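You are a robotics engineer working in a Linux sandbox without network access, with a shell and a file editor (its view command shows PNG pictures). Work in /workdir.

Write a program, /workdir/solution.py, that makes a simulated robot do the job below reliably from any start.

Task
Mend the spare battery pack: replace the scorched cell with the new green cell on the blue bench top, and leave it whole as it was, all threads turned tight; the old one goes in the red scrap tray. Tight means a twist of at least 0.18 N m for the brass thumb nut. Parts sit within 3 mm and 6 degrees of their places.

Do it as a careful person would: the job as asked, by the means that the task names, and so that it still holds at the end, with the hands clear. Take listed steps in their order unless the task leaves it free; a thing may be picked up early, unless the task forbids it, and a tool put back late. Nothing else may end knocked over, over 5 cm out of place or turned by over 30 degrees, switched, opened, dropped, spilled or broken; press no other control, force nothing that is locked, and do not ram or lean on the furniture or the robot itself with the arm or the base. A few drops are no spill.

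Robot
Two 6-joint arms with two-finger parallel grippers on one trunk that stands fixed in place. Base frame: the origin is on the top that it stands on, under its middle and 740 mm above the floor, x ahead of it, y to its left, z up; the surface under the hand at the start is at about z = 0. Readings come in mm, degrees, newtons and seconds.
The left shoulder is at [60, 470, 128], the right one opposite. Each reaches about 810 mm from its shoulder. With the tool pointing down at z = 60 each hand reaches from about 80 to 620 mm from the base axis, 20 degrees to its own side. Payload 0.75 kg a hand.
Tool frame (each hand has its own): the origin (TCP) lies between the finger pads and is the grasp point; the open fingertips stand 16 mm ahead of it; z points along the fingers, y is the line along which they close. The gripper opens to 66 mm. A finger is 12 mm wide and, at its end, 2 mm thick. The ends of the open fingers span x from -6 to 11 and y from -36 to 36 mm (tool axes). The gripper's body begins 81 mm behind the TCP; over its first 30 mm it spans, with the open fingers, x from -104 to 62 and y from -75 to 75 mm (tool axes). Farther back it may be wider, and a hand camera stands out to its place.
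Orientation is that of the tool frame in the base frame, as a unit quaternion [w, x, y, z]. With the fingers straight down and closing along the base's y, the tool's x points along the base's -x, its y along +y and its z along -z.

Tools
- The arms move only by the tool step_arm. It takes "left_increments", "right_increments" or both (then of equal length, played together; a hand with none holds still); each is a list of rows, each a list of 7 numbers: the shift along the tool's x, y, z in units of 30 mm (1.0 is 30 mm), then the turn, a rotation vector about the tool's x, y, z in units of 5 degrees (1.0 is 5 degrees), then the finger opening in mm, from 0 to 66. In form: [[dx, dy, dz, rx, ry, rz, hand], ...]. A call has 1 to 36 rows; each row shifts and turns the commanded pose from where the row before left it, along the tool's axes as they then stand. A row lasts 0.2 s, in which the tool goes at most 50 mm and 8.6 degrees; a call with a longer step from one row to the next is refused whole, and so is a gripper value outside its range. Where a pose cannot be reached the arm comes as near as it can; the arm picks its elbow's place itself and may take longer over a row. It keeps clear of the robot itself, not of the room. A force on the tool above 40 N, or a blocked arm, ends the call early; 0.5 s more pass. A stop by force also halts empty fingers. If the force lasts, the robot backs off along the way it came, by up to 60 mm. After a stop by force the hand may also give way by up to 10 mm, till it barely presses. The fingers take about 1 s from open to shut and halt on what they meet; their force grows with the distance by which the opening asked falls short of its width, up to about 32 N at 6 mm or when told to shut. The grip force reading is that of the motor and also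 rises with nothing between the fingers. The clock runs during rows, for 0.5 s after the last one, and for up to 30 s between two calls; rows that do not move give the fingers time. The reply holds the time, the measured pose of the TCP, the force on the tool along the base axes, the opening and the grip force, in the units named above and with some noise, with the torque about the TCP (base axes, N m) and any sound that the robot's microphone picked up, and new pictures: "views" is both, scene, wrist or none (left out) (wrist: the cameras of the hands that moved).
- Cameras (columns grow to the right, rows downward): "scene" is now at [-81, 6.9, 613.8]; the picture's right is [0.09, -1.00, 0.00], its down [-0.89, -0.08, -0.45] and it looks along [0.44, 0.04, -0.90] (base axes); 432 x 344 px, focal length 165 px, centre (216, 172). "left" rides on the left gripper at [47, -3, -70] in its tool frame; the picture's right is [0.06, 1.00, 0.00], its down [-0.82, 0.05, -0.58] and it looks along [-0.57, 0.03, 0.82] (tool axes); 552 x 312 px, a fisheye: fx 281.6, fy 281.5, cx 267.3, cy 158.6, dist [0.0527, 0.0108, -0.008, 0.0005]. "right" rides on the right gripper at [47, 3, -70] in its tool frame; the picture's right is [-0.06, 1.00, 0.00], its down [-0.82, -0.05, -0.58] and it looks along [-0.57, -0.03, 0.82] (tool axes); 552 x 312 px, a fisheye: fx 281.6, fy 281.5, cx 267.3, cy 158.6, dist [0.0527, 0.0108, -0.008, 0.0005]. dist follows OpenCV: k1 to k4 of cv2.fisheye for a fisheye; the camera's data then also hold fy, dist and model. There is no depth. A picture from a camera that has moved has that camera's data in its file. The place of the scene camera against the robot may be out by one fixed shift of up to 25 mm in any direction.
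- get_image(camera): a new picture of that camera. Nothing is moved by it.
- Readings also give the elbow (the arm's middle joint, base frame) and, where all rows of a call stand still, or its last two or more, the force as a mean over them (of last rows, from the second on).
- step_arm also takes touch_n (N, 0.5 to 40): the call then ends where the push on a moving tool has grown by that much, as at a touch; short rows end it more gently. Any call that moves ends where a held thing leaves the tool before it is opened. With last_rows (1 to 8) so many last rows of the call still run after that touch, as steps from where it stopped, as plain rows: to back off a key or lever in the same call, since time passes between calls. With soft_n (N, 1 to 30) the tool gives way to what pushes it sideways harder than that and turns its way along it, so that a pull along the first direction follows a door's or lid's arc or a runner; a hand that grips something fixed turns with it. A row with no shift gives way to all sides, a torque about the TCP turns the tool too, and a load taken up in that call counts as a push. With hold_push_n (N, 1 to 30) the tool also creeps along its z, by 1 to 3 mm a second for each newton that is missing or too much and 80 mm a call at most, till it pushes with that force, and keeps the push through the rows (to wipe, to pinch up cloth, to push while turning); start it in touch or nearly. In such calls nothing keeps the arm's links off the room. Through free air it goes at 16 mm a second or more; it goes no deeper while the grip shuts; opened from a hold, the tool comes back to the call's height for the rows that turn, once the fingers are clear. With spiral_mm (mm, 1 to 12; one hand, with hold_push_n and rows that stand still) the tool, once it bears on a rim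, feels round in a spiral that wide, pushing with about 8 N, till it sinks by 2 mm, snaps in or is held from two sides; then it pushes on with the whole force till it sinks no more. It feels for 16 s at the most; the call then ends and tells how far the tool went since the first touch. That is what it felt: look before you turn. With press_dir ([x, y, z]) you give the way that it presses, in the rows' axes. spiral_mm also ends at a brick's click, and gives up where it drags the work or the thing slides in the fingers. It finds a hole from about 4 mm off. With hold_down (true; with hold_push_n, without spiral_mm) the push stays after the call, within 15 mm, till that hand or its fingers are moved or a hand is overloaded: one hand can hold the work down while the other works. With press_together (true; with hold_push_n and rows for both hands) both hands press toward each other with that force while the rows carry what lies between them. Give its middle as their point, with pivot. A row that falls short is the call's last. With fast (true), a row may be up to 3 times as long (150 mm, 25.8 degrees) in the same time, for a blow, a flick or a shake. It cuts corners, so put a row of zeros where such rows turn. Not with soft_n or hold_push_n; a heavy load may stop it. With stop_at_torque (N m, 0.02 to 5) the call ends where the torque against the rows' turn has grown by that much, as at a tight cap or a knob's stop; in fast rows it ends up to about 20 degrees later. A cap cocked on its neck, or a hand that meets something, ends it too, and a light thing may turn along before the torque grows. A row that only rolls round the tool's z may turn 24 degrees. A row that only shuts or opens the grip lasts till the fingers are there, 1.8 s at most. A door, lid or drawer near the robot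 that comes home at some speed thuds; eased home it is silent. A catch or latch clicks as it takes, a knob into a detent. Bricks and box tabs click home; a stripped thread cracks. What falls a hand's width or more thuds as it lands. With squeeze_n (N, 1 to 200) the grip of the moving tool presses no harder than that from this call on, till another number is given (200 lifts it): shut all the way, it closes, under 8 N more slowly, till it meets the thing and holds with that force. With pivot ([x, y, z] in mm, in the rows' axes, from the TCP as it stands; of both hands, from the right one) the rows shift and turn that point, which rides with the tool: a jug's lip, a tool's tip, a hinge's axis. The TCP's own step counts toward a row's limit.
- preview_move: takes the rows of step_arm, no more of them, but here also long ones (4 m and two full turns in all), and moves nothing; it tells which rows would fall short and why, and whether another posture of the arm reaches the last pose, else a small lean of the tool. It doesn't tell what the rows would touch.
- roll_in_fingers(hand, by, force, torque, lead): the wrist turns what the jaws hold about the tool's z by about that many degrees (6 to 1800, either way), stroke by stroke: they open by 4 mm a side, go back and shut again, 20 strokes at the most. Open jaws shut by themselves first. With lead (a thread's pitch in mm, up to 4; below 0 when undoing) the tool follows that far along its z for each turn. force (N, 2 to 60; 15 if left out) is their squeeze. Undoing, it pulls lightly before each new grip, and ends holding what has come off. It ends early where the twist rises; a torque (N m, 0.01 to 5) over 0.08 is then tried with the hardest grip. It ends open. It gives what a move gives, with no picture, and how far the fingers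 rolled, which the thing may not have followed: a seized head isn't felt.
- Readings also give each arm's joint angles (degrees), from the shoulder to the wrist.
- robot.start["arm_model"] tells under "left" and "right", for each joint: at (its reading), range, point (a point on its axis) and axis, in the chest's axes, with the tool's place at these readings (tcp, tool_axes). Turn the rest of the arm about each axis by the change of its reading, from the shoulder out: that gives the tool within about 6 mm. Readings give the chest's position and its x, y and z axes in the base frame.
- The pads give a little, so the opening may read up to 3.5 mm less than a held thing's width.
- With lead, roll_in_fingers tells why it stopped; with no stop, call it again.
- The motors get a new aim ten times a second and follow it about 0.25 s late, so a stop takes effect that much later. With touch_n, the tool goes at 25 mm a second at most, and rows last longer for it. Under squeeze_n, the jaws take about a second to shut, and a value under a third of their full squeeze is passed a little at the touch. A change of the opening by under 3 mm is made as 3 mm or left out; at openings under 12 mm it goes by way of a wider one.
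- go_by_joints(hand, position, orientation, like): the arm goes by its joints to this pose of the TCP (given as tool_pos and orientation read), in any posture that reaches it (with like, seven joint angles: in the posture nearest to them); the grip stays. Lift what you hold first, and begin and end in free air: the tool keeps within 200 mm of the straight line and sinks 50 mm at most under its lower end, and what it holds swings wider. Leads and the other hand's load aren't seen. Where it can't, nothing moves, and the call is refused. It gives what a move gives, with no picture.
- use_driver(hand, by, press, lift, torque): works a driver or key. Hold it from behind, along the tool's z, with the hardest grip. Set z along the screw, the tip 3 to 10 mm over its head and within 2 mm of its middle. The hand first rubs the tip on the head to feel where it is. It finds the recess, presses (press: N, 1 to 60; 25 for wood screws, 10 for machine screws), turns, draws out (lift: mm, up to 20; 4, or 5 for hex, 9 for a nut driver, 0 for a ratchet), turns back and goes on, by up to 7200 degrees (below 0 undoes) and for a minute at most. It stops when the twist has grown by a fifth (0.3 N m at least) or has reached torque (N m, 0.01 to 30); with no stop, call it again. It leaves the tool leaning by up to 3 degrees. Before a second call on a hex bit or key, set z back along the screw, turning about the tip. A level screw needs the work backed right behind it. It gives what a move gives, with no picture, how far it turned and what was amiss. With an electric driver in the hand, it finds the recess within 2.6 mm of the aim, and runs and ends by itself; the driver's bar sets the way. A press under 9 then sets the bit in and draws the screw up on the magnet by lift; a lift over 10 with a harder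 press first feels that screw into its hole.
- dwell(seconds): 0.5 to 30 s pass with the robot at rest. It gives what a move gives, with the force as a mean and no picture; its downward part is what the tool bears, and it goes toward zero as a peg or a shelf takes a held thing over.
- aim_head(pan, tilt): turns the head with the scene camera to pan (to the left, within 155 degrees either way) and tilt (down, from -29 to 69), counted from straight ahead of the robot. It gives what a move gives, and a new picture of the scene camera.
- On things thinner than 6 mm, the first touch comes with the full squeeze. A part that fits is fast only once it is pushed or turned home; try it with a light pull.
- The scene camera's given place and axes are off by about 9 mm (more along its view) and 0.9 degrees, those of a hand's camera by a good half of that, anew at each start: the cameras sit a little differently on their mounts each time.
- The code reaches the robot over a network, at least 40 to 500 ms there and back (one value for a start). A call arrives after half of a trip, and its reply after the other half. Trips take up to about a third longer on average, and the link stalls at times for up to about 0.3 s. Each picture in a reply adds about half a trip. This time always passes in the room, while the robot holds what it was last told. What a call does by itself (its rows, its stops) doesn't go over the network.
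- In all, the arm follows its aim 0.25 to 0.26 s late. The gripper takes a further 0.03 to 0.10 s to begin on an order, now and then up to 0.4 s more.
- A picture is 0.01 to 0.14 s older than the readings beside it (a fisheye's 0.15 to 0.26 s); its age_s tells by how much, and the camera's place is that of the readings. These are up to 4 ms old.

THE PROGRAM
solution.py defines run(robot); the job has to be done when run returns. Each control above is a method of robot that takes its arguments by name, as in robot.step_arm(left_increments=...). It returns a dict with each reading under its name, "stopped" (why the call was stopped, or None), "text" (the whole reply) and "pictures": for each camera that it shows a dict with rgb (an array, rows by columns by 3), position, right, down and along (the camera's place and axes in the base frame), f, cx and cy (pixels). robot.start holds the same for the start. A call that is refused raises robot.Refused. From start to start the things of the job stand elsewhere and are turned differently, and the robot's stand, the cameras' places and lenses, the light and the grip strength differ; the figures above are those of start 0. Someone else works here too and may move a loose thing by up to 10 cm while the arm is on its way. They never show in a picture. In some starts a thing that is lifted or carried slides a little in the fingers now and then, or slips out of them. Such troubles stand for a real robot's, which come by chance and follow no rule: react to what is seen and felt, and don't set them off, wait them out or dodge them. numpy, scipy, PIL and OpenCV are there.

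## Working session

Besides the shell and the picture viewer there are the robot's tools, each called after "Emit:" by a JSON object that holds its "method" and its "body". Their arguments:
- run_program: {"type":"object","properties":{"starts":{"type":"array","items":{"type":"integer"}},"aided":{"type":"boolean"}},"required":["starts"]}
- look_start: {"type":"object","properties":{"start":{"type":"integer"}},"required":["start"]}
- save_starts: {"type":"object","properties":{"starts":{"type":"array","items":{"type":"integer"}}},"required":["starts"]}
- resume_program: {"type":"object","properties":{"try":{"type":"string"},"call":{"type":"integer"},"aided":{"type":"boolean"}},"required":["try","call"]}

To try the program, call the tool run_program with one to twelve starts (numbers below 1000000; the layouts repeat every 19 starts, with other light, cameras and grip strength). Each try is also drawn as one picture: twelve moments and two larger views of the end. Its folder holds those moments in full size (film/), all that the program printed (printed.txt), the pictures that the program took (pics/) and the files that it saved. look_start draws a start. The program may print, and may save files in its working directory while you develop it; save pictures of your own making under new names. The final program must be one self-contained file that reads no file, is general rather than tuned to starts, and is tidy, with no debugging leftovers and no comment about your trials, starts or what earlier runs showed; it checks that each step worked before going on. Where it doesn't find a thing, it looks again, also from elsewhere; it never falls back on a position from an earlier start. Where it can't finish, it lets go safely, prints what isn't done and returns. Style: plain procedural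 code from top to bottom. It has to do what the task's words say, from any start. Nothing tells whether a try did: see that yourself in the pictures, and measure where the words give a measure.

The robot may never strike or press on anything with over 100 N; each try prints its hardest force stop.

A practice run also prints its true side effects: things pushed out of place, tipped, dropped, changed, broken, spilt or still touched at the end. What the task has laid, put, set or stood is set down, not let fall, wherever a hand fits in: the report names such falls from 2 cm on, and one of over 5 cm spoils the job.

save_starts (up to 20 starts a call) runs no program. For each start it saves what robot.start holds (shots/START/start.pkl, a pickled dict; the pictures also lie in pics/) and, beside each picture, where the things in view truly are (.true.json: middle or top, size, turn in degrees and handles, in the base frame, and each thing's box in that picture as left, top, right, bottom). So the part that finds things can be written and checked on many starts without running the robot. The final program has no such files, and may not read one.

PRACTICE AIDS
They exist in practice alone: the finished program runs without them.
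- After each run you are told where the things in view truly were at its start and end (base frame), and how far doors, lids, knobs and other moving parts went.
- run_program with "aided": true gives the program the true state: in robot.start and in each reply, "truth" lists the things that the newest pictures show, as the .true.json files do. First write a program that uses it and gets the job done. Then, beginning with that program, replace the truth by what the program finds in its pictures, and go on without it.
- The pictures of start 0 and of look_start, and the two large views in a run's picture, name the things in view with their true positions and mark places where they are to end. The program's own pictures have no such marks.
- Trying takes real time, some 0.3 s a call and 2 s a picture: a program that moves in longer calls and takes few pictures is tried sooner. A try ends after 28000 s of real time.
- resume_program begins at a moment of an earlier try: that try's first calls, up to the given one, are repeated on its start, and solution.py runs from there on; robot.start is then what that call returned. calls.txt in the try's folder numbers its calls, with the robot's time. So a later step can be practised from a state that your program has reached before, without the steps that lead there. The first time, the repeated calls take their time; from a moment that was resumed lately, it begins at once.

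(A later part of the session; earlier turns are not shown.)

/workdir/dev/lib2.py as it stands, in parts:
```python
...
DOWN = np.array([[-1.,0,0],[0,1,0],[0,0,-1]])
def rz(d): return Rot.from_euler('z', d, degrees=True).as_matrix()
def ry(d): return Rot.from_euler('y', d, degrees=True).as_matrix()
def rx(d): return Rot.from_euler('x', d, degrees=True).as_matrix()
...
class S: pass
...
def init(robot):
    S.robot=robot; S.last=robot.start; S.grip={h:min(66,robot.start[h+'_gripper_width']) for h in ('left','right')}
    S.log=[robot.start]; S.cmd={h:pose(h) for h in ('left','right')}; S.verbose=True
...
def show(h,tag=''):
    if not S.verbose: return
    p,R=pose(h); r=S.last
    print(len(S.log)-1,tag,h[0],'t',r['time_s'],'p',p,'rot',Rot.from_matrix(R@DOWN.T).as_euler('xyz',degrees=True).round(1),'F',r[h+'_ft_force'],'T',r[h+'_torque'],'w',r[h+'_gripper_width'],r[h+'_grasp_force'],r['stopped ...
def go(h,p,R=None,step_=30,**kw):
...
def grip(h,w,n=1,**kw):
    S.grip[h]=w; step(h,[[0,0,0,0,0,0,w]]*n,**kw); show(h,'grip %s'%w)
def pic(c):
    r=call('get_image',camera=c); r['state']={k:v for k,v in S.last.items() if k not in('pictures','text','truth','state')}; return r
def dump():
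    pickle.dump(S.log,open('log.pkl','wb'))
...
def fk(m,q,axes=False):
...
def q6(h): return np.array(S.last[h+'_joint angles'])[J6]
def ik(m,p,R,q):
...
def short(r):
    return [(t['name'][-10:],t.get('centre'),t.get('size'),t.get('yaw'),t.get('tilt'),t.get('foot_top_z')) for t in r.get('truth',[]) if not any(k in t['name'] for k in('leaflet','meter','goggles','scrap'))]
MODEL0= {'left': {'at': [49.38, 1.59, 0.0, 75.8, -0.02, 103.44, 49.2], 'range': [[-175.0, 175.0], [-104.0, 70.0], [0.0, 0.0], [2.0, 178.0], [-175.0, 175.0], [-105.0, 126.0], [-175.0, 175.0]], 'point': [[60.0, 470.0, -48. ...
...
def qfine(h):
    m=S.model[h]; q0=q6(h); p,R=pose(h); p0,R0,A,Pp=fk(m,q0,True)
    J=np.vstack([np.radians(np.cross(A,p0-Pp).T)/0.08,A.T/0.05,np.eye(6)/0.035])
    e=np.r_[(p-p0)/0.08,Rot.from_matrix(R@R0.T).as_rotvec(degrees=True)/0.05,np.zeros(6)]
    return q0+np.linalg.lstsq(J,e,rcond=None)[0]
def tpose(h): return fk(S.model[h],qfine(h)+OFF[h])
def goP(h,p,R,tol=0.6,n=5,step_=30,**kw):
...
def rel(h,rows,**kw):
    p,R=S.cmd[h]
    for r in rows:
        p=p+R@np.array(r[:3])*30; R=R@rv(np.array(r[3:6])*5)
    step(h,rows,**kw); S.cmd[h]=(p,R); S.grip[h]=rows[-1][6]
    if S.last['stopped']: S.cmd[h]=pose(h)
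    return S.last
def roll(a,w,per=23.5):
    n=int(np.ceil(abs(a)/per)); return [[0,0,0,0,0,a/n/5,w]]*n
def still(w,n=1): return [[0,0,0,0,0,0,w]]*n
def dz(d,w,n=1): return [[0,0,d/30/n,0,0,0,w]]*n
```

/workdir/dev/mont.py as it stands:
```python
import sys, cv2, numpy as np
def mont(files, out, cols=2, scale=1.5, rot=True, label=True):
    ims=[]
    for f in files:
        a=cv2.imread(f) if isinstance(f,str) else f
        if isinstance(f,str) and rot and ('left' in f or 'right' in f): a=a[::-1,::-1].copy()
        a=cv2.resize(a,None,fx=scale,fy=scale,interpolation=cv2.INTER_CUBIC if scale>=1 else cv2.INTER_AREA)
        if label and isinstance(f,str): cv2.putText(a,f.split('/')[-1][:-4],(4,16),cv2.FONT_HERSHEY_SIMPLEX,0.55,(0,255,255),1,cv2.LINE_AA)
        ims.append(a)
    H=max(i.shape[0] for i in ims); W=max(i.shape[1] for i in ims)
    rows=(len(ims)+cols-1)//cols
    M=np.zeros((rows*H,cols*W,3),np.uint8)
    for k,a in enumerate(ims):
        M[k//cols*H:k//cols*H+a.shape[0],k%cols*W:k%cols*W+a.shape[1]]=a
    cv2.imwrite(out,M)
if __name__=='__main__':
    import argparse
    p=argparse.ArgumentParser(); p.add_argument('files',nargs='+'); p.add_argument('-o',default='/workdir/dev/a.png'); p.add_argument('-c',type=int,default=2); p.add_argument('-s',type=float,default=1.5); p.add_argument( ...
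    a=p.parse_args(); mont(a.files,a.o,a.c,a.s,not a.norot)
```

```bash
cd /workdir; cat runs/008*/printed.txt | sed 's/  */ /g' | head -40
```

```text
1 go [ 200. -330. 260.] r t 2.6 p [ 200.5 -327.7 260.2] rot [-0.1 -1. 60. ] F [2.2, 2.0, 2.3] T [0.1, -0.11, -0.01] w 65.9 0.0 
2 goP [183. 144. 200.] err [ 2.64 -0.45 -0.23] [ 0.11 -0.06 0.26] it 1 F [1.3, -2.7, 1.4] 
3 grip 40 l t 6.4 p [185.2 140.4 197.8] rot [ 1.7 -0.3 -63.9] F [1.0, -3.5, 1.9] T [0.06, 0.06, 0.0] w 40.0 0.1 
[ 70.5 -1.1 97.5 -1.8 83.6 -154.4]
8 goP [183. 144. 160.] err [ 0.15 -0.43 0.17] [ 0.2 0.05 -0.32] it 4 F [1.1, -4.0, 0.4] 
11 goP [183. 144. 136.] err [ 0.1 -0.14 0.39] [ 0.25 0.07 -0.38] it 3 F [-2.2, 4.4, -1.1] 
13 shut l t 16.0 p [182.3 140.8 134.6] rot [ -1.2 0.6 134.3] F [-1.4, 5.5, -0.1] T [-0.23, 0.14, -0.02] w 24.8 25.5 
14 turn l t 17.2 p [182.3 140.7 134.6] rot [ -1.2 0.5 134.6] F [-2.5, 4.9, 0.2] T [-0.26, -0.07, -0.1] w 24.8 25.7 
[ 70.4 1.2 106.7 -1.4 72. -154.7]
15 turn l t 18.4 p [182.3 140.7 134.6] rot [ -1.2 0.6 135.9] F [-1.3, 5.0, 0.3] T [-0.26, 0.15, -0.04] w 24.8 25.0 
[ 70.4 1.2 106.7 -1.4 72.1 -153.4]
16 turn l t 19.6 p [182.3 140.7 134.6] rot [ -1.2 0.5 136.8] F [-2.4, 7.0, 0.1] T [-0.25, -0.07, -0.1] w 24.8 24.9 
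[ 70.4 1.3 106.6 -1.4 72.2 -152.5]
17 turn l t 20.8 p [182.3 140.7 134.6] rot [ -1.3 0.5 138.1] F [-1.8, 4.1, -0.2] T [-0.26, 0.16, -0.04] w 24.8 25.4 
[ 70.4 1.3 106.6 -1.4 72.2 -151.2]
18 turn l t 21.9 p [182.3 140.7 134.6] rot [ -1.3 0.5 138.8] F [-0.4, 2.8, 1.9] T [0.08, 0.14, -0.1] w 24.8 24.5 
[ 70.4 1.3 106.6 -1.4 72.2 -150.5]
19 turn l t 23.1 p [182.3 140.7 134.6] rot [ -1.2 0.5 139.8] F [-0.2, 0.8, 0.5] T [0.11, -0.11, -0.06] w 24.8 24.7 
[ 70.4 1.3 106.6 -1.4 72.2 -149.5]
20 turn l t 24.3 p [182.3 140.7 134.6] rot [ -1.3 0.6 141.1] F [-0.7, 5.2, 0.2] T [-0.25, 0.08, 0.0] w 24.8 25.1 
[ 70.4 1.3 106.6 -1.5 72.2 -148. ]
21 turn l t 25.4 p [182.4 140.7 134.6] rot [ -1.2 0.6 141.5] F [-0.8, 2.0, 1.1] T [0.21, -0.15, -0.05] w 24.8 24.9 
[ 70.4 1.3 106.6 -1.5 72.2 -147.7]
[(' thumb nut', [183.0, 144.0, 124.0], [26.0, 26.0, 16.0], -88.0, 0, [116.0, 132.0])]
23 stroke l t 32.4 p [182.3 138.5 135.7] rot [ -1.1 0.6 134.6] F [0.7, -1.4, -0.2] T [-0.03, -0.07, -0.03] w 35.9 0.0 
24 stroke l t 36.5 p [182.3 138.9 136. ] rot [-1.2 -0.5 83.8] F [-1.2, 2.3, -1.4] T [-0.09, 0.03, -0.05] w 24.4 24.5 
[183.87 142.37 138.12] [ 70.3 1.3 106.2 -1.4 72.3 -154.7] 18.114399671554565
[([175.0, 52.0, 63.0], [240.0, 92.0, 126.0], -95.0, 0, [0.0, 126.0]), ([183.0, 144.0, 126.0], [26.0, 26.0, 16.0], 160.0, 0, [118.0, 134.0])]
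27 stroke l t 44.6 p [182.3 139.3 136.4] rot [-1.2 -0.5 84.3] F [-1.1, 1.8, 0.3] T [-0.01, 0.17, -0.03] w 24.4 22.6 
[182.98 141.52 139. ] [ 70.5 1.3 106.1 -1.5 72.4 -154.5] 16.037567138671875
[([175.0, 52.0, 63.0], [240.0, 92.0, 126.0], -95.0, 0, [0.0, 126.0]), ([183.0, 144.0, 127.0], [26.0, 26.0, 16.0], 104.0, 0, [119.0, 135.0])]
30 stroke l t 52.7 p [182.1 138.3 137.4] rot [-1.3 -0.4 84.1] F [1.4, -1.2, -3.4] T [-0.01, 0.09, -0.04] w 24.4 23.6 
[182.43 142.85 139.5 ] [ 70.5 1.3 106. -1.4 72.9 -154.5] 16.4309504032135
[([175.0, 52.0, 63.0], [240.0, 92.0, 126.0], -95.0, 0, [0.0, 126.0]), ([183.0, 144.0, 127.0], [26.0, 26.0, 16.0], 45.0, 0, [119.0, 135.0])]
33 stroke l t 60.8 p [182.3 140. 138.2] rot [-1.2 -0.8 84.4] F [-0.7, 6.5, -3.6] T [-0.16, 0.16, -0.04] w 24.8 25.1 
[182.99 142.19 140.48] [ 70.4 1.3 105.9 -1.4 72.9 -154.5] 15.92326831817627
[([175.0, 52.0, 63.0], [240.0, 92.0, 126.0], -95.0, 0, [0.0, 126.0]), ([183.0, 144.0, 128.0], [26.0, 26.0, 16.0], -8.0, 0, [120.0, 136.0])]
36 stroke l t 68.9 p [182.3 139.4 139. ] rot [-1.1 -0.7 83.5] F [-0.9, 1.0, 0.3] T [0.04, -0.01, -0.04] w 25.2 23.6 
[183.14 141.98 141.28] [ 70.5 1.2 105.8 -1.4 72.9 -154.8] 12.443300247192383
[([175.0, 52.0, 63.0], [240.0, 92.0, 126.0], -95.0, 0, [0.0, 126.0]), ([183.0, 144.0, 129.0], [26.0, 26.0, 16.0], -59.0, 0, [121.0, 137.0])]
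```

```bash
cd /workdir; cat dev/lib2.py > solution.py; cat >> solution.py <<'EOF'
def yaw_now(h): return Rot.from_matrix(tpose(h)[1]@DOWN.T).as_euler('xyz',degrees=True)[2]
def run(robot):
    robot.start.update(robot.step_arm(left_increments=[[0,0,0,0,0,0,36]]))
    init(robot); S.model=MODEL0
    h='left'; S.grip[h]=36
    def park_nut(dst):
        rel(h,still(0),squeeze_n=25); rel(h,roll(-100,0)); show(h,'held')
        for i in range(3): rel(h,dz(-3,0)); show(h,'lift')
        rel(h,dz(-30,0,2)); pic(h); print(short(S.log[-1])[3:])
        rel(h,roll(-100,0))
        R=rz(-60)@DOWN
        goP(h,np.r_[dst,180],R,n=1); goP(h,np.r_[dst,30],R); goP(h,np.r_[dst,18.5],R,step_=5); pic(h); grip(h,40); pic(h); goP(h,np.r_[dst,190],R,n=1)
    park_nut([300,330])
    n1=np.array([166,-39,0.])
    R=rz(-60)@DOWN
    goP(h,[183,144,170],R,n=1); pic(h)
    goP(h,n1+[0,0,190],R,n=1)
    rel(h,roll(q6(h)[5]+155,40)); R=rz(yaw_now(h))@DOWN
    goP(h,n1+[0,0,160],R)
    goP(h,n1+[0,0,136],R,step_=10); pic(h)
    for i in range(7):
        rel(h,still(0)+roll(-315,0)+dz(-0.85,0)+still(36)+roll(315,36),squeeze_n=25); show(h,'stroke')
    park_nut([300,390])
    R=rz(-95)@DOWN; c=np.array([175,52,0.])
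    grip(h,66)
    goP(h,c+[0,0,180],R); pic(h)
    goP(h,c+[0,0,135],R); pic(h)
    goP(h,c+[0,0,105],R,step_=10); pic(h)
    rel(h,still(0),squeeze_n=200); show(h,'shut'); pic(h)
    for z in (110,120,150,190,240):
        goP(h,c+[0,0,z],R,n=2,step_=10); pic('right'); print(short(S.log[-1]))
    pic(h)
    d=np.array([320,120,0.])
    goP(h,d+[0,0,240],R,n=1); goP(h,d+[0,0,105],R); goP(h,d+[0,0,91],R,step_=4,n=2); grip(h,66); goP(h,d+[0,0,200],R,n=1)
    for yaw,p in ((-95,c+[0,60,200]),(-5,c+[-50,0,200]),(-95,c+[0,0,160]),(-50,c+[-30,30,160])):
        goP(h,p,rz(yaw)@DOWN,n=1); print(short(pic(h)))
    dump()
EOF
```

```text
(no output)
```

Emit:
{"method": "resume_program", "body": {"try": "008_start0", "call": 43, "aided": true}}

```text
start 0: the program ran to its end; ended at 253 s after 121 calls; force stops 0; side effects: none; picture: runs/009_start0/film.png
truly, at the start (base frame, mm): battery pack base middle [175.0, 52.0, 63.0], turned -95.0 degrees; green cell middle [302.0, -79.0, 22.0], turned -90.0 degrees; battery pack hood middle [175.0, 52.0, 65.0], turned -95.0 degrees; brass thumb nut middle [183.0, 144.0, 124.0], turned -95.0 degrees; brass thumb nut middle [166.0, -39.0, 124.0], turned -95.0 degrees; scrap top [340.0, -205.0, 4.0], turned -90.0 degrees; battery leaflet middle [499.0, 217.0, 133.0], turned -82.0 degrees; red scrap tray middle [340.0, -205.0, 16.0], turned -90.0 degrees; bench meter range knob middle [474.0, 529.0, 50.0], turned to 0.0 degrees (shut 0.0, open 180.0)
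truly, at the end (base frame, mm): battery pack base middle [173.0, 53.0, 63.0], turned -96.0 degrees; green cell middle [180.0, 112.0, 49.0], turned -96.0 degrees; green cell middle [176.0, 73.0, 49.0], turned -96.0 degrees; green cell middle [302.0, -79.0, 22.0], turned -90.0 degrees; green cell middle [167.0, -7.0, 49.0], turned -96.0 degrees; yellow cell spacer middle [174.0, 53.0, 83.0], turned -96.0 degrees; contact board middle [174.0, 53.0, 96.0], turned -96.0 degrees; battery pack hood middle [321.0, 121.0, 51.0], turned -96.0 degrees; brass thumb nut middle [299.0, 328.0, 8.0], turned -2.0 degrees; brass thumb nut middle [301.0, 389.0, 8.0], turned 104.0 degrees; scorched cell middle [171.0, 33.0, 49.0], turned -96.0 degrees; scrap top [340.0, -205.0, 4.0], turned -90.0 degrees; red scrap tray middle [340.0, -205.0, 16.0], turned -90.0 degrees; battery leaflet middle [499.0, 217.0, 133.0], turned -82.0 degrees; safety goggles middle [610.0, -370.0, 37.0], turned -115.0 degrees
truly, parts that move: bench meter range knob turns from 0 (shut) to 180 (open) degrees: 0 at the start, 0 to 0 on the way, 0 at the end
, 0, [0.0, 126.0]), ('green cell', [180.0, 112.0, 49.0], [32.0, 32.0, 70.0], -96.0, 0, [14.0, 84.0]), ('green cell', [176.0, 73.0, 49.0], [32.0, 32.0, 70.0], -96.0, 180, [14.0, 84.0]), ('green cell', [302.0, -79.0, 22.0], [32.0, 32.0, 70.0], -90.0, 90, [5.0, 39.0]), ('green cell', [167.0, -7.0, 49.0], [32.0, 32.0, 70.0], -96.0, 180, [14.0, 84.0]), ('ell spacer', [174.0, 53.0, 83.0], [210.0, 44.0, 13.0], -96.0, 0, [76.0, 89.0]), ('tact board', [174.0, 53.0, 96.0], [206.0, 38.0, 22.0], -96.0, 0, [85.0, 107.0]), (' pack hood', [321.0, 121.0, 51.0], [221.0, 55.0, 102.0], -96.0, 0, [0.0, 102.0]), (' thumb nut', [299.0, 328.0, 8.0], [26.0, 26.0, 16.0], -2.0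, 0, [0.0, 16.0]), (' thumb nut', [301.0, 389.0, 8.0], [26.0, 26.0, 16.0], 104.0, 0, [0.0, 16.0]), ('rched cell', [171.0, 33.0, 49.0], [32.0, 32.0, 70.0], -96.0, 0, [14.0, 84.0])]
117 goP [175.  52. 160.] err [ 2.16 -1.14  3.23] [-0.41 -0.16  0.08] it 1 F [0.1, 0.0, 2.1] 
[(' pack base', [173.0, 53.0, 63.0], [240.0, 92.0, 126.0], -96.0, 0, [0.0, 126.0]), ('green cell', [302.0, -79.0, 22.0], [32.0, 32.0, 70.0], -90.0, 90, [5.0, 39.0]), ('ell spacer', [174.0, 53.0, 83.0], [210.0, 44.0, 13.0], -96.0, 0, [76.0, 89.0]), ('tact board', [174.0, 53.0, 96.0], [206.0, 38.0, 22.0], -96.0, 0, [85.0, 107.0]), (' pack hood', [321.0, 121.0, 51.0], [221.0, 55.0, 102.0], -96.0, 0, [0.0, 102.0]), (' thumb nut', [299.0, 328.0, 8.0], [26.0, 26.0, 16.0], -2.0, 0, [0.0, 16.0]), (' thumb nut', [301.0, 389.0, 8.0], [26.0, 26.0, 16.0], 104.0, 0, [0.0, 16.0])]
119 goP [145.  82. 160.] err [-1.12 -1.53 -3.23] [0.58 0.16 0.08] it 1 F [1.7, -6.3, 1.5] 
[(' pack base', [173.0, 53.0, 63.0], [240.0, 92.0, 126.0], -96.0, 0, [0.0, 126.0]), ('green cell', [180.0, 112.0, 49.0], [32.0, 32.0, 70.0], -96.0, 0, [14.0, 84.0]), ('green cell', [176.0, 73.0, 49.0], [32.0, 32.0, 70.0], -96.0, 180, [14.0, 84.0]), ('green cell', [302.0, -79.0, 22.0], [32.0, 32.0, 70.0], -90.0, 90, [5.0, 39.0]), ('green cell', [167.0, -7.0, 49.0], [32.0, 32.0, 70.0], -96.0, 180, [14.0, 84.0]), ('ell spacer', [174.0, 53.0, 83.0], [210.0, 44.0, 13.0], -96.0, 0, [76.0, 89.0]), ('tact board', [174.0, 53.0, 96.0], [206.0, 38.0, 22.0], -96.0, 0, [85.0, 107.0]), (' pack hood', [321.0, 121.0, 51.0], [221.0, 55.0, 102.0], -96.0, 0, [0.0, 102.0]), (' thumb nut', [299.0, 328.0, 8.0], [26.0, 26.0, 16.0], -2.0, 0, [0.0, 16.0]), (' thumb nut', [301.0, 389.0, 8.0], [26.0, 26.0, 16.0], 104.0, 0, [0.0, 16.0]), ('rched cell', [171.0, 33.0, 49.0], [32.0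, 32.0, 70.0], -96.0, 0, [14.0, 84.0])]
```

```bash
cd /workdir; cat runs/009*/printed.txt | sed 's/  */ /g' | grep -v '^\[(' | cut -c1-170 | head -60;  python3 dev/mont.py $(ls runs/009*/pics/*.png | tail -n 16) -c 4 -s 0.8
```

```text
2 held l t 92.3 p [183.3 140.8 140.9] rot [ 0.3 1.4 -125.7] F [-2.1, 5.0, 5.3] T [-0.09, 0.0, -0.05] w 25.2 24.7 
3 lift l t 93.1 p [183.3 140.9 141. ] rot [ 0.5 1.4 -125.5] F [-1.0, 4.5, -0.2] T [-0.07, 0.02, 0.0] w 25.2 24.7 
4 lift l t 93.9 p [183.2 141. 142.1] rot [ 0.4 1.5 -125.3] F [-0.1, 3.7, -2.3] T [-0.08, 0.0, 0.04] w 25.2 25.1 
5 lift l t 94.7 p [182.4 139. 145.1] rot [ 0.6 1.4 -125.5] F [-0.7, 1.7, -3.1] T [-0.1, -0.03, -0.03] w 25.2 24.8 
9 goP [300. 330. 180.] err [-2.46 -2.68 0.01] [-0.36 0.51 0.3 ] it 1 F [3.9, -1.4, 1.0] 
14 goP [300. 330. 30.] err [ 0.64 -0.39 -0.52] [-0.21 0.16 0.12] it 5 F [-2.9, 1.1, 0.0] 
19 goP [300. 330. 18.5] err [-1.62 -0.13 -0.12] [ 0.01 0.41 -0.35] it 5 F [4.7, -2.3, 6.8] 
21 grip 40 l t 110.1 p [293.7 326.4 16.4] rot [ -0.5 0.9 -65.3] F [-1.4, -1.9, 11.2] T [0.12, -0.22, 0.01] w 39.2 0.1 
23 goP [300. 330. 190.] err [ -2.14 4.19 -11.78] [1.08 1.87 0.55] it 1 F [0.3, 0.0, -2.8] 
24 goP [183. 144. 170.] err [-1.26 -0.21 2.53] [ 0.2 -0.44 -0.25] it 1 F [-1.5, 3.7, -1.2] 
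26 goP [166. -39. 190.] err [1.31 1.66 3.1 ] [ 0.04 -0.55 0.01] it 1 F [-1.7, 8.5, -2.9] 
29 goP [166. -39. 160.] err [-0.5 -0.1 0.05] [-0.26 0.12 -0.02] it 2 F [1.9, -11.0, 2.2] 
34 goP [166. -39. 136.] err [-0.24 0.87 -2.52] [ 0.47 -0.03 -0.1 ] it 5 F [0.1, 1.8, -3.1] 
36 stroke l t 132.7 p [161.9 -42.2 134.2] rot [ -0.9 0.6 126.1] F [-0.1, 1.8, -1.2] T [-0.11, 0.0, 0.02] w 36.3 0.0 
37 stroke l t 140.2 p [161.6 -42.9 136.3] rot [ -0.7 0.9 125.7] F [0.6, -6.2, 0.6] T [0.09, -0.05, 0.03] w 35.9 0.1 
38 stroke l t 147.6 p [161.4 -42.3 140.2] rot [ -0.7 1.1 125.7] F [-0.8, 4.9, -2.5] T [-0.14, -0.06, -0.01] w 36.6 0.0 
39 stroke l t 155.4 p [161.4 -41.7 140.6] rot [ -0.8 0.9 125.9] F [-0.4, 1.4, -1.1] T [0.01, -0.06, -0.01] w 35.9 0.0 
40 stroke l t 162.8 p [160.9 -42.8 143.5] rot [ -0.5 1.2 125.9] F [-0.8, 4.8, -2.7] T [-0.12, 0.0, 0.01] w 36.3 0.0 
41 stroke l t 170.2 p [161.5 -42.7 144.4] rot [ -0.5 1.3 126. ] F [-1.0, 2.4, -0.7] T [-0.05, 0.01, 0.0] w 35.5 0.0 
42 stroke l t 177.7 p [161.2 -42.1 144.3] rot [ -0.7 1.1 125.9] F [-0.5, 0.8, -1.3] T [0.03, 0.07, 0.0] w 35.9 0.1 
44 held l t 180.7 p [161.4 -42.4 144.5] rot [ 1.3 0.4 -134.6] F [0.5, -4.2, 1.0] T [0.17, 0.01, -0.03] w 24.4 24.3 
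45 lift l t 181.4 p [161.4 -42.3 144.5] rot [ 1.3 0.4 -134.5] F [-0.3, 0.6, -3.3] T [-0.14, -0.04, 0.02] w 24.4 24.4 
46 lift l t 182.2 p [161.3 -42.2 146. ] rot [ 1.3 0.4 -134.5] F [-0.6, 1.3, -3.4] T [-0.23, -0.05, 0.03] w 24.4 24.3 
47 lift l t 183.0 p [161. -40.8 148.1] rot [ 1. 0.6 -134.5] F [-1.1, 3.7, -2.6] T [-0.14, -0.02, 0.01] w 24.4 24.6 
51 goP [300. 390. 180.] err [-3.54 -1.66 0.68] [-1.25 -0.23 0.31] it 1 F [4.5, -0.7, 1.2] 
56 goP [300. 390. 30.] err [-1.48 0.44 -0.55] [ 0.12 0.11 -0.12] it 5 F [1.1, 0.9, 0.8] 
61 goP [300. 390. 18.5] err [ 0.51 -0.15 0.81] [-0.2 -0.35 0.25] it 5 F [-1.7, -0.3, 0.7] 
63 grip 40 l t 200.2 p [302.8 387.6 18.2] rot [ 1.3 0. -64.5] F [0.1, 0.0, 0.9] T [0.07, 0.12, -0.01] w 40.3 0.0 
65 goP [300. 390. 190.] err [ 1.07 2.05 -5.41] [0.19 0.49 0.22] it 1 F [-0.8, 0.0, -2.4] 
66 grip 66 l t 203.3 p [303.8 391.6 184.5] rot [ 0.8 1.2 -63.8] F [-0.4, -0.2, -3.4] T [-0.14, -0.09, 0.03] w 65.9 0.0 
71 goP [175. 52. 180.] err [0.74 1.2 3.6 ] [-0.39 0.05 -0.22] it 5 F [-1.5, 5.9, -2.0] 
77 goP [175. 52. 135.] err [-0.64 -0.6 -1.14] [-0.11 -0.07 -0.08] it 5 F [2.8, -5.8, 1.0] 
83 goP [175. 52. 105.] err [-1.15 -0.77 -1.14] [ 0.01 -0.11 0.43] it 5 F [1.4, -4.9, -1.1] 
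85 shut l t 220.1 p [171.4 48.2 101.6] rot [ 1.4 0.3 -99.1] F [0.6, -4.2, 0.2] T [0.07, -0.1, -0.06] w 54.8 32.2 
88 goP [175. 52. 110.] err [-0.35 -0.34 -2.61] [0.14 0.22 0.02] it 2 F [1.6, -7.0, -2.8] 
91 goP [175. 52. 120.] err [0.61 0.43 0.36] [-0.01 -0.25 -0.13] it 2 F [0.2, -1.9, -4.9] 
94 goP [175. 52. 150.] err [0.3 0.04 0.97] [0.04 0.09 0.27] it 2 F [0.1, -0.7, -4.9] 
97 goP [175. 52. 190.] err [0.44 0.64 2.55] [ 0.04 -0.19 0.42] it 2 F [0.5, -1.0, -4.9] 
100 goP [175. 52. 240.] err [0.04 0.58 2.76] [ 0.02 -0.15 -0.07] it 2 F [-1.7, 5.9, -5.8] 
103 goP [320. 120. 240.] err [-1.19 3.96 -1.84] [-0.27 0.13 0.26] it 1 F [-2.7, 4.7, -4.4] 
108 goP [320. 120. 105.] err [-0.63 -0.47 0.28] [-0.17 -0.29 0.05] it 5 F [0.3, -0.8, -2.7] 
110 goP [320. 120. 91.] err [1.43 1.09 0.63] [-0.15 -0.03 0.15] it 2 F [1.1, -1.2, -0.1] 
111 grip 66 l t 241.3 p [320.5 117.7 88.9] rot [ 1.2 0.7 -98.8] F [-0.9, 0.6, 0.7] T [0.02, 0.04, 0.01] w 65.5 0.0 
112 goP [320. 120. 200.] err [ 1.03 -0.43 -5.36] [0.71 0.48 0.06] it 1 F [0.5, -0.1, -2.9] 
113 goP [175. 112. 200.] err [ 3.59 -2.58 2.92] [-0.11 -0.41 0.29] it 1 F [2.5, -7.3, 1.9] 
115 goP [125. 52. 200.] err [-3.19 3.58 2.02] [-0.34 -0.06 -0.11] it 1 F [-1.0, 5.1, -1.7] 
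117 goP [175. 52. 160.] err [ 2.16 -1.14 3.23] [-0.41 -0.16 0.08] it 1 F [0.1, 0.0, 2.1] 
119 goP [145. 82. 160.] err [-1.12 -1.53 -3.23] [0.58 0.16 0.08] it 1 F [1.7, -6.3, 1.5] 
```

View /workdir/dev/a.png

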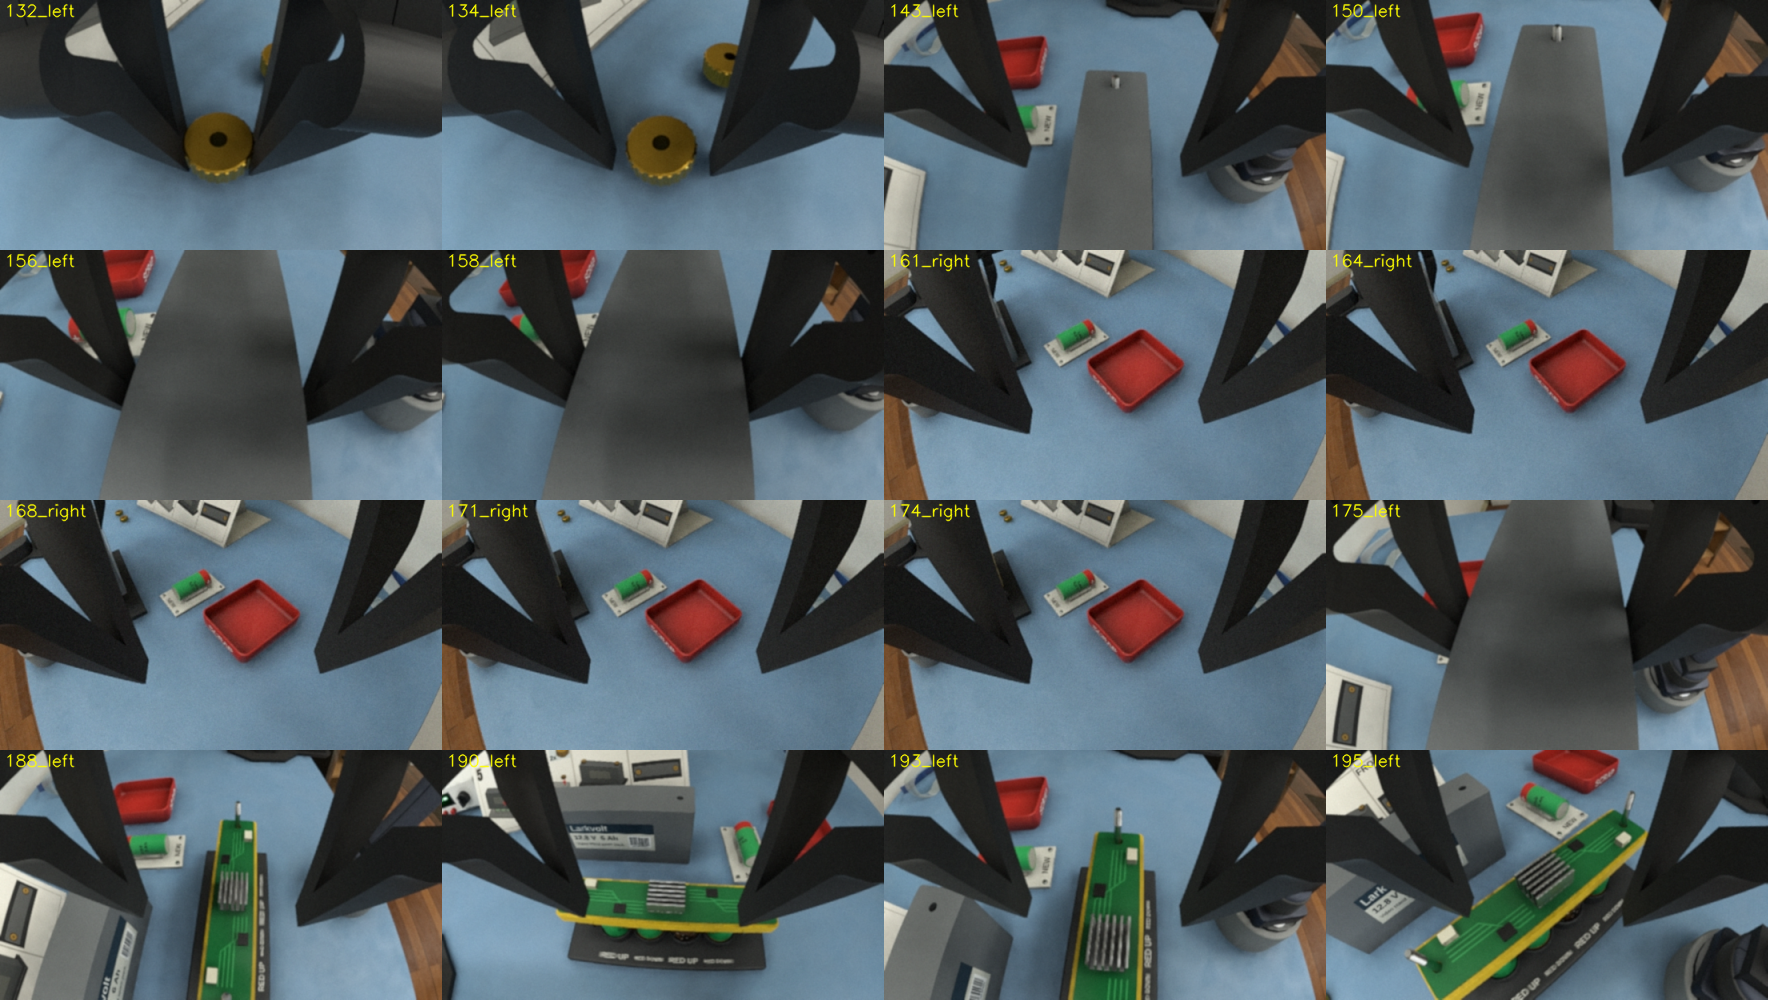

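```bash
cd /workdir; python3 dev/mont.py $(ls runs/009*/pics/*.png | tail -n 3) runs/009*/pics/150_left.png -c 2 -s 1.7
```

```text
(no output)
```

View /workdir/dev/a.png

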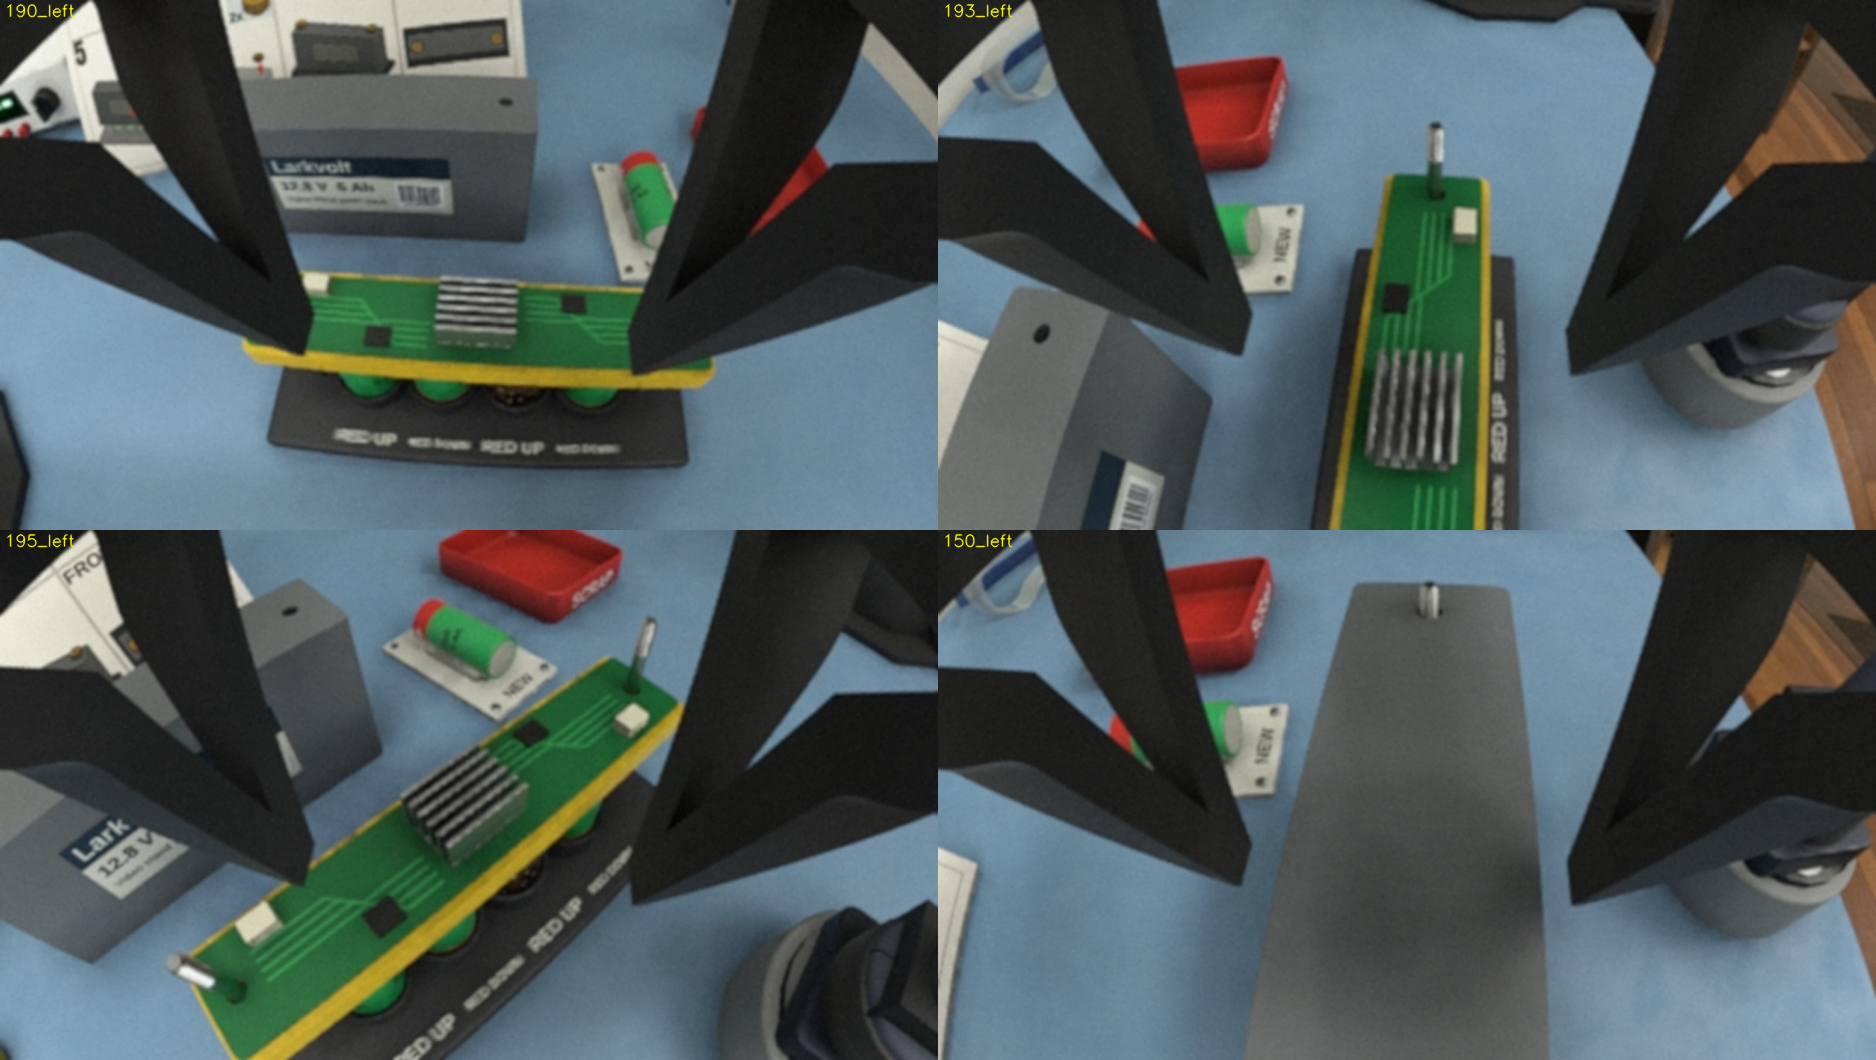

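```bash
cd /workdir; tail -2 runs/009*/calls.txt; cat dev/lib2.py > solution.py; cat >> solution.py <<'EOF'
def run(robot):
    robot.start.update(robot.step_arm(left_increments=[[0,0,0,0,0,0,66]]))
    init(robot); S.model=MODEL0; S.verbose=False
    h='left'; S.grip[h]=66; m=S.model[h]
    c=np.array([173.5,53,0.]); R=rz(-96)@DOWN
    rng=np.random.default_rng(0); data=[]
    for k,(P,Rk) in enumerate(((c+[0,0,200],R),(np.array([200,250,150.]),R),(np.array([280,330,60.]),R))):
        go(h,P+[0,0,0],Rk); qc=ik(m,*S.cmd[h],q6(h))
        for i in range(50):
            dq=rng.choice([0,0.1,0.2,0.4,0.8],6)*np.where(i//6%2,1,-1)*np.where(rng.random(6)<0.85,1,-1)
            qc=qc+dq; go(h,*fk(m,qc)); q1=qfine(h); F=S.last['left_ft_force']+S.last['left_torque']
            if i%3==0: rel(h,still(66))
            data.append((k,qc.copy(),q1,qfine(h),F))
    pickle.dump(data,open('steps.pkl','wb'))
    go(h,[280,330,200],R)
    P=c+[-25,45,165]; R2=rz(-70)@DOWN
    for d in ([20,0,0],[-20,0,0],[0,20,0],[0,-20,0],[0,0,20],[0,0,-12]):
        go(h,P+d,R2); go(h,P,R2,step_=8); rel(h,still(66)); pic(h)
    for a in (rx(5),rx(-5),ry(5),ry(-5),rz(5),rz(-5)):
        go(h,P,a@R2); go(h,P,R2); rel(h,still(66)); pic(h)
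    S.verbose=True
    grip(h,42)
    goP(h,c+[0,0,140],R); goP(h,c+[0,0,110],R,step_=10); pic(h)
    rel(h,still(0),squeeze_n=200); show(h,'shut'); pic(h)
    goP(h,c+[0,0,165],R,step_=10,n=2); pic(h); print(short(S.log[-1]))
    goP(h,c+[-45,5,165],R,step_=10,n=2); pic(h)
    d=np.array([190,290,0.])
    goP(h,d+[0,0,165],R,n=1); goP(h,d+[0,0,35],R); goP(h,d+[0,0,25.5],R,step_=4,n=2); grip(h,60); goP(h,d+[0,0,70],R,n=1); pic(h)
    goP(h,d+[0,0,170],R,n=1)
    goP(h,c+[-40,40,150],rz(-50)@DOWN,n=1); pic(h)
    goP(h,c+[0,0,140],R); pic(h); goP(h,c+[0,0,90],R,step_=10); pic(h)
    rel(h,still(0),squeeze_n=200); show(h,'shut'); pic(h)
    goP(h,c+[0,0,150],R,step_=10,n=2); pic(h); print(short(S.log[-1]))
    goP(h,c+[-45,5,150],R,step_=10,n=2); pic(h)
    d=np.array([100,260,0.])
    goP(h,d+[0,0,150],R,n=1); goP(h,d+[0,0,35],R); goP(h,d+[0,0,18],R,step_=4,n=2); grip(h,60); goP(h,d+[0,0,70],R,n=1); pic(h)
    goP(h,d+[0,0,170],R,n=1)
    for yaw,p in ((-5,c+[-70,0,150]),(-50,c+[-40,40,140]),(-96,c+[0,30,150])):
        goP(h,p,rz(yaw)@DOWN,n=1); print(short(pic(h)))
    dump()
EOF
```

```text
163 253.1 s step_arm
164 253.2 s get_image
```

Emit:
{"method": "resume_program", "body": {"try": "009_start0", "call": 164, "aided": true}}

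```text
start 0: the program ran to its end; ended at 521 s after 323 calls; force stops 0; side effects: none; picture: runs/010_start0/film.png
truly, at the start (base frame, mm): battery pack base middle [175.0, 52.0, 63.0], turned -95.0 degrees; green cell middle [302.0, -79.0, 22.0], turned -90.0 degrees; battery pack hood middle [175.0, 52.0, 65.0], turned -95.0 degrees; brass thumb nut middle [183.0, 144.0, 124.0], turned -95.0 degrees; brass thumb nut middle [166.0, -39.0, 124.0], turned -95.0 degrees; scrap top [340.0, -205.0, 4.0], turned -90.0 degrees; battery leaflet middle [499.0, 217.0, 133.0], turned -82.0 degrees; red scrap tray middle [340.0, -205.0, 16.0], turned -90.0 degrees; bench meter range knob middle [474.0, 529.0, 50.0], turned to 0.0 degrees (shut 0.0, open 180.0)
truly, at the end (base frame, mm): battery pack base middle [173.0, 53.0, 63.0], turned -96.0 degrees; green cell middle [180.0, 112.0, 49.0], turned -96.0 degrees; green cell middle [175.0, 73.0, 49.0], turned -96.0 degrees; green cell middle [302.0, -79.0, 22.0], turned -90.0 degrees; green cell middle [167.0, -7.0, 49.0], turned -96.0 degrees; yellow cell spacer middle [101.0, 260.0, 7.0], turned -97.0 degrees; contact board middle [192.0, 288.0, 11.0], turned -97.0 degrees; battery pack hood middle [320.0, 121.0, 51.0], turned -96.0 degrees; brass thumb nut middle [299.0, 328.0, 8.0], turned -2.0 degrees; brass thumb nut middle [302.0, 388.0, 8.0], turned 104.0 degrees; scorched cell middle [171.0, 33.0, 49.0], turned -96.0 degrees; scrap top [340.0, -205.0, 4.0], turned -90.0 degrees; red scrap tray middle [340.0, -205.0, 16.0], turned -90.0 degrees; battery leaflet middle [499.0, 217.0, 133.0], turned -82.0 degrees; safety goggles middle [610.0, -370.0, 37.0], turned -115.0 degrees
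truly, parts that move: bench meter range knob turns from 0 (shut) to 180 (open) degrees: 0 at the start, 0 to 0 on the way, 0 at the end
[14.0, 84.0]), ('green cell', [302.0, -79.0, 22.0], [32.0, 32.0, 70.0], -90.0, 90, [5.0, 39.0]), ('green cell', [167.0, -7.0, 49.0], [32.0, 32.0, 70.0], -96.0, 180, [14.0, 84.0]), ('ell spacer', [101.0, 260.0, 7.0], [210.0, 44.0, 13.0], -97.0, 0, [0.0, 13.0]), ('tact board', [192.0, 288.0, 11.0], [206.0, 38.0, 22.0], -97.0, 0, [0.0, 23.0]), (' pack hood', [320.0, 121.0, 51.0], [221.0, 55.0, 102.0], -96.0, 0, [0.0, 102.0]), (' thumb nut', [302.0, 388.0, 8.0], [26.0, 26.0, 16.0], 104.0, 0, [0.0, 16.0]), ('rched cell', [171.0, 33.0, 49.0], [32.0, 32.0, 70.0], -96.0, 0, [14.0, 84.0])]
319 goP [133.5  93.  140. ] err [-1.47  1.14 -1.65] [0.8  0.26 0.11] it 1 F [1.3, -6.3, 0.6] 
[(' pack base', [173.0, 53.0, 63.0], [240.0, 92.0, 126.0], -96.0, 0, [0.0, 126.0]), ('green cell', [180.0, 112.0, 49.0], [32.0, 32.0, 70.0], -96.0, 0, [14.0, 84.0]), ('green cell', [175.0, 73.0, 49.0], [32.0, 32.0, 70.0], -96.0, 180, [14.0, 84.0]), ('green cell', [302.0, -79.0, 22.0], [32.0, 32.0, 70.0], -90.0, 90, [5.0, 39.0]), ('green cell', [167.0, -7.0, 49.0], [32.0, 32.0, 70.0], -96.0, 180, [14.0, 84.0]), ('ell spacer', [101.0, 260.0, 7.0], [210.0, 44.0, 13.0], -97.0, 0, [0.0, 13.0]), ('tact board', [192.0, 288.0, 11.0], [206.0, 38.0, 22.0], -97.0, 0, [0.0, 23.0]), (' pack hood', [320.0, 121.0, 51.0], [221.0, 55.0, 102.0], -96.0, 0, [0.0, 102.0]), (' thumb nut', [299.0, 328.0, 8.0], [26.0, 26.0, 16.0], -2.0, 0, [0.0, 16.0]), (' thumb nut', [302.0, 388.0, 8.0], [26.0, 26.0, 16.0], 104.0, 0, [0.0, 16.0]), ('rched cell', [171.0, 33.0, 49.0], [32.0, 32.0, 70.0], -96.0, 0, [14.0, 84.0])]
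321 goP [173.5  83.  150. ] err [0.15 0.68 3.2 ] [-0.49  0.    0.06] it 1 F [-1.9, 5.8, -1.7] 
[(' pack base', [173.0, 53.0, 63.0], [240.0, 92.0, 126.0], -96.0, 0, [0.0, 126.0]), ('green cell', [180.0, 112.0, 49.0], [32.0, 32.0, 70.0], -96.0, 0, [14.0, 84.0]), ('green cell', [175.0, 73.0, 49.0], [32.0, 32.0, 70.0], -96.0, 180, [14.0, 84.0]), ('green cell', [302.0, -79.0, 22.0], [32.0, 32.0, 70.0], -90.0, 90, [5.0, 39.0]), ('green cell', [167.0, -7.0, 49.0], [32.0, 32.0, 70.0], -96.0, 180, [14.0, 84.0]), ('ell spacer', [101.0, 260.0, 7.0], [210.0, 44.0, 13.0], -97.0, 0, [0.0, 13.0]), ('tact board', [192.0, 288.0, 11.0], [206.0, 38.0, 22.0], -97.0, 0, [0.0, 23.0]), (' pack hood', [320.0, 121.0, 51.0], [221.0, 55.0, 102.0], -96.0, 0, [0.0, 102.0]), (' thumb nut', [302.0, 388.0, 8.0], [26.0, 26.0, 16.0], 104.0, 0, [0.0, 16.0]), ('rched cell', [171.0, 33.0, 49.0], [32.0, 32.0, 70.0], -96.0, 0, [14.0, 84.0])]
```

```bash
cd /workdir; cat runs/010*/printed.txt | sed 's/  */ /g' | grep  'shut' | cut -c1-170 | head -60;  python3 dev/mont.py $(ls runs/010*/pics/*.png | tail -n 15) -c 3 -s 1.1
```

```text
263 shut l t 462.4 p [171.9 49.9 107.2] rot [ 1.2 0.5 -100.3] F [-1.6, 5.4, -0.7] T [-0.07, -0.05, -0.04] w 22.9 32.2 
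297 shut l t 495.3 p [171.8 50.5 87.2] rot [ 1.4 0.3 -100.5] F [0.8, -3.2, 0.1] T [-0.15, 0.04, 0.01] w 43.3 32.2 
```

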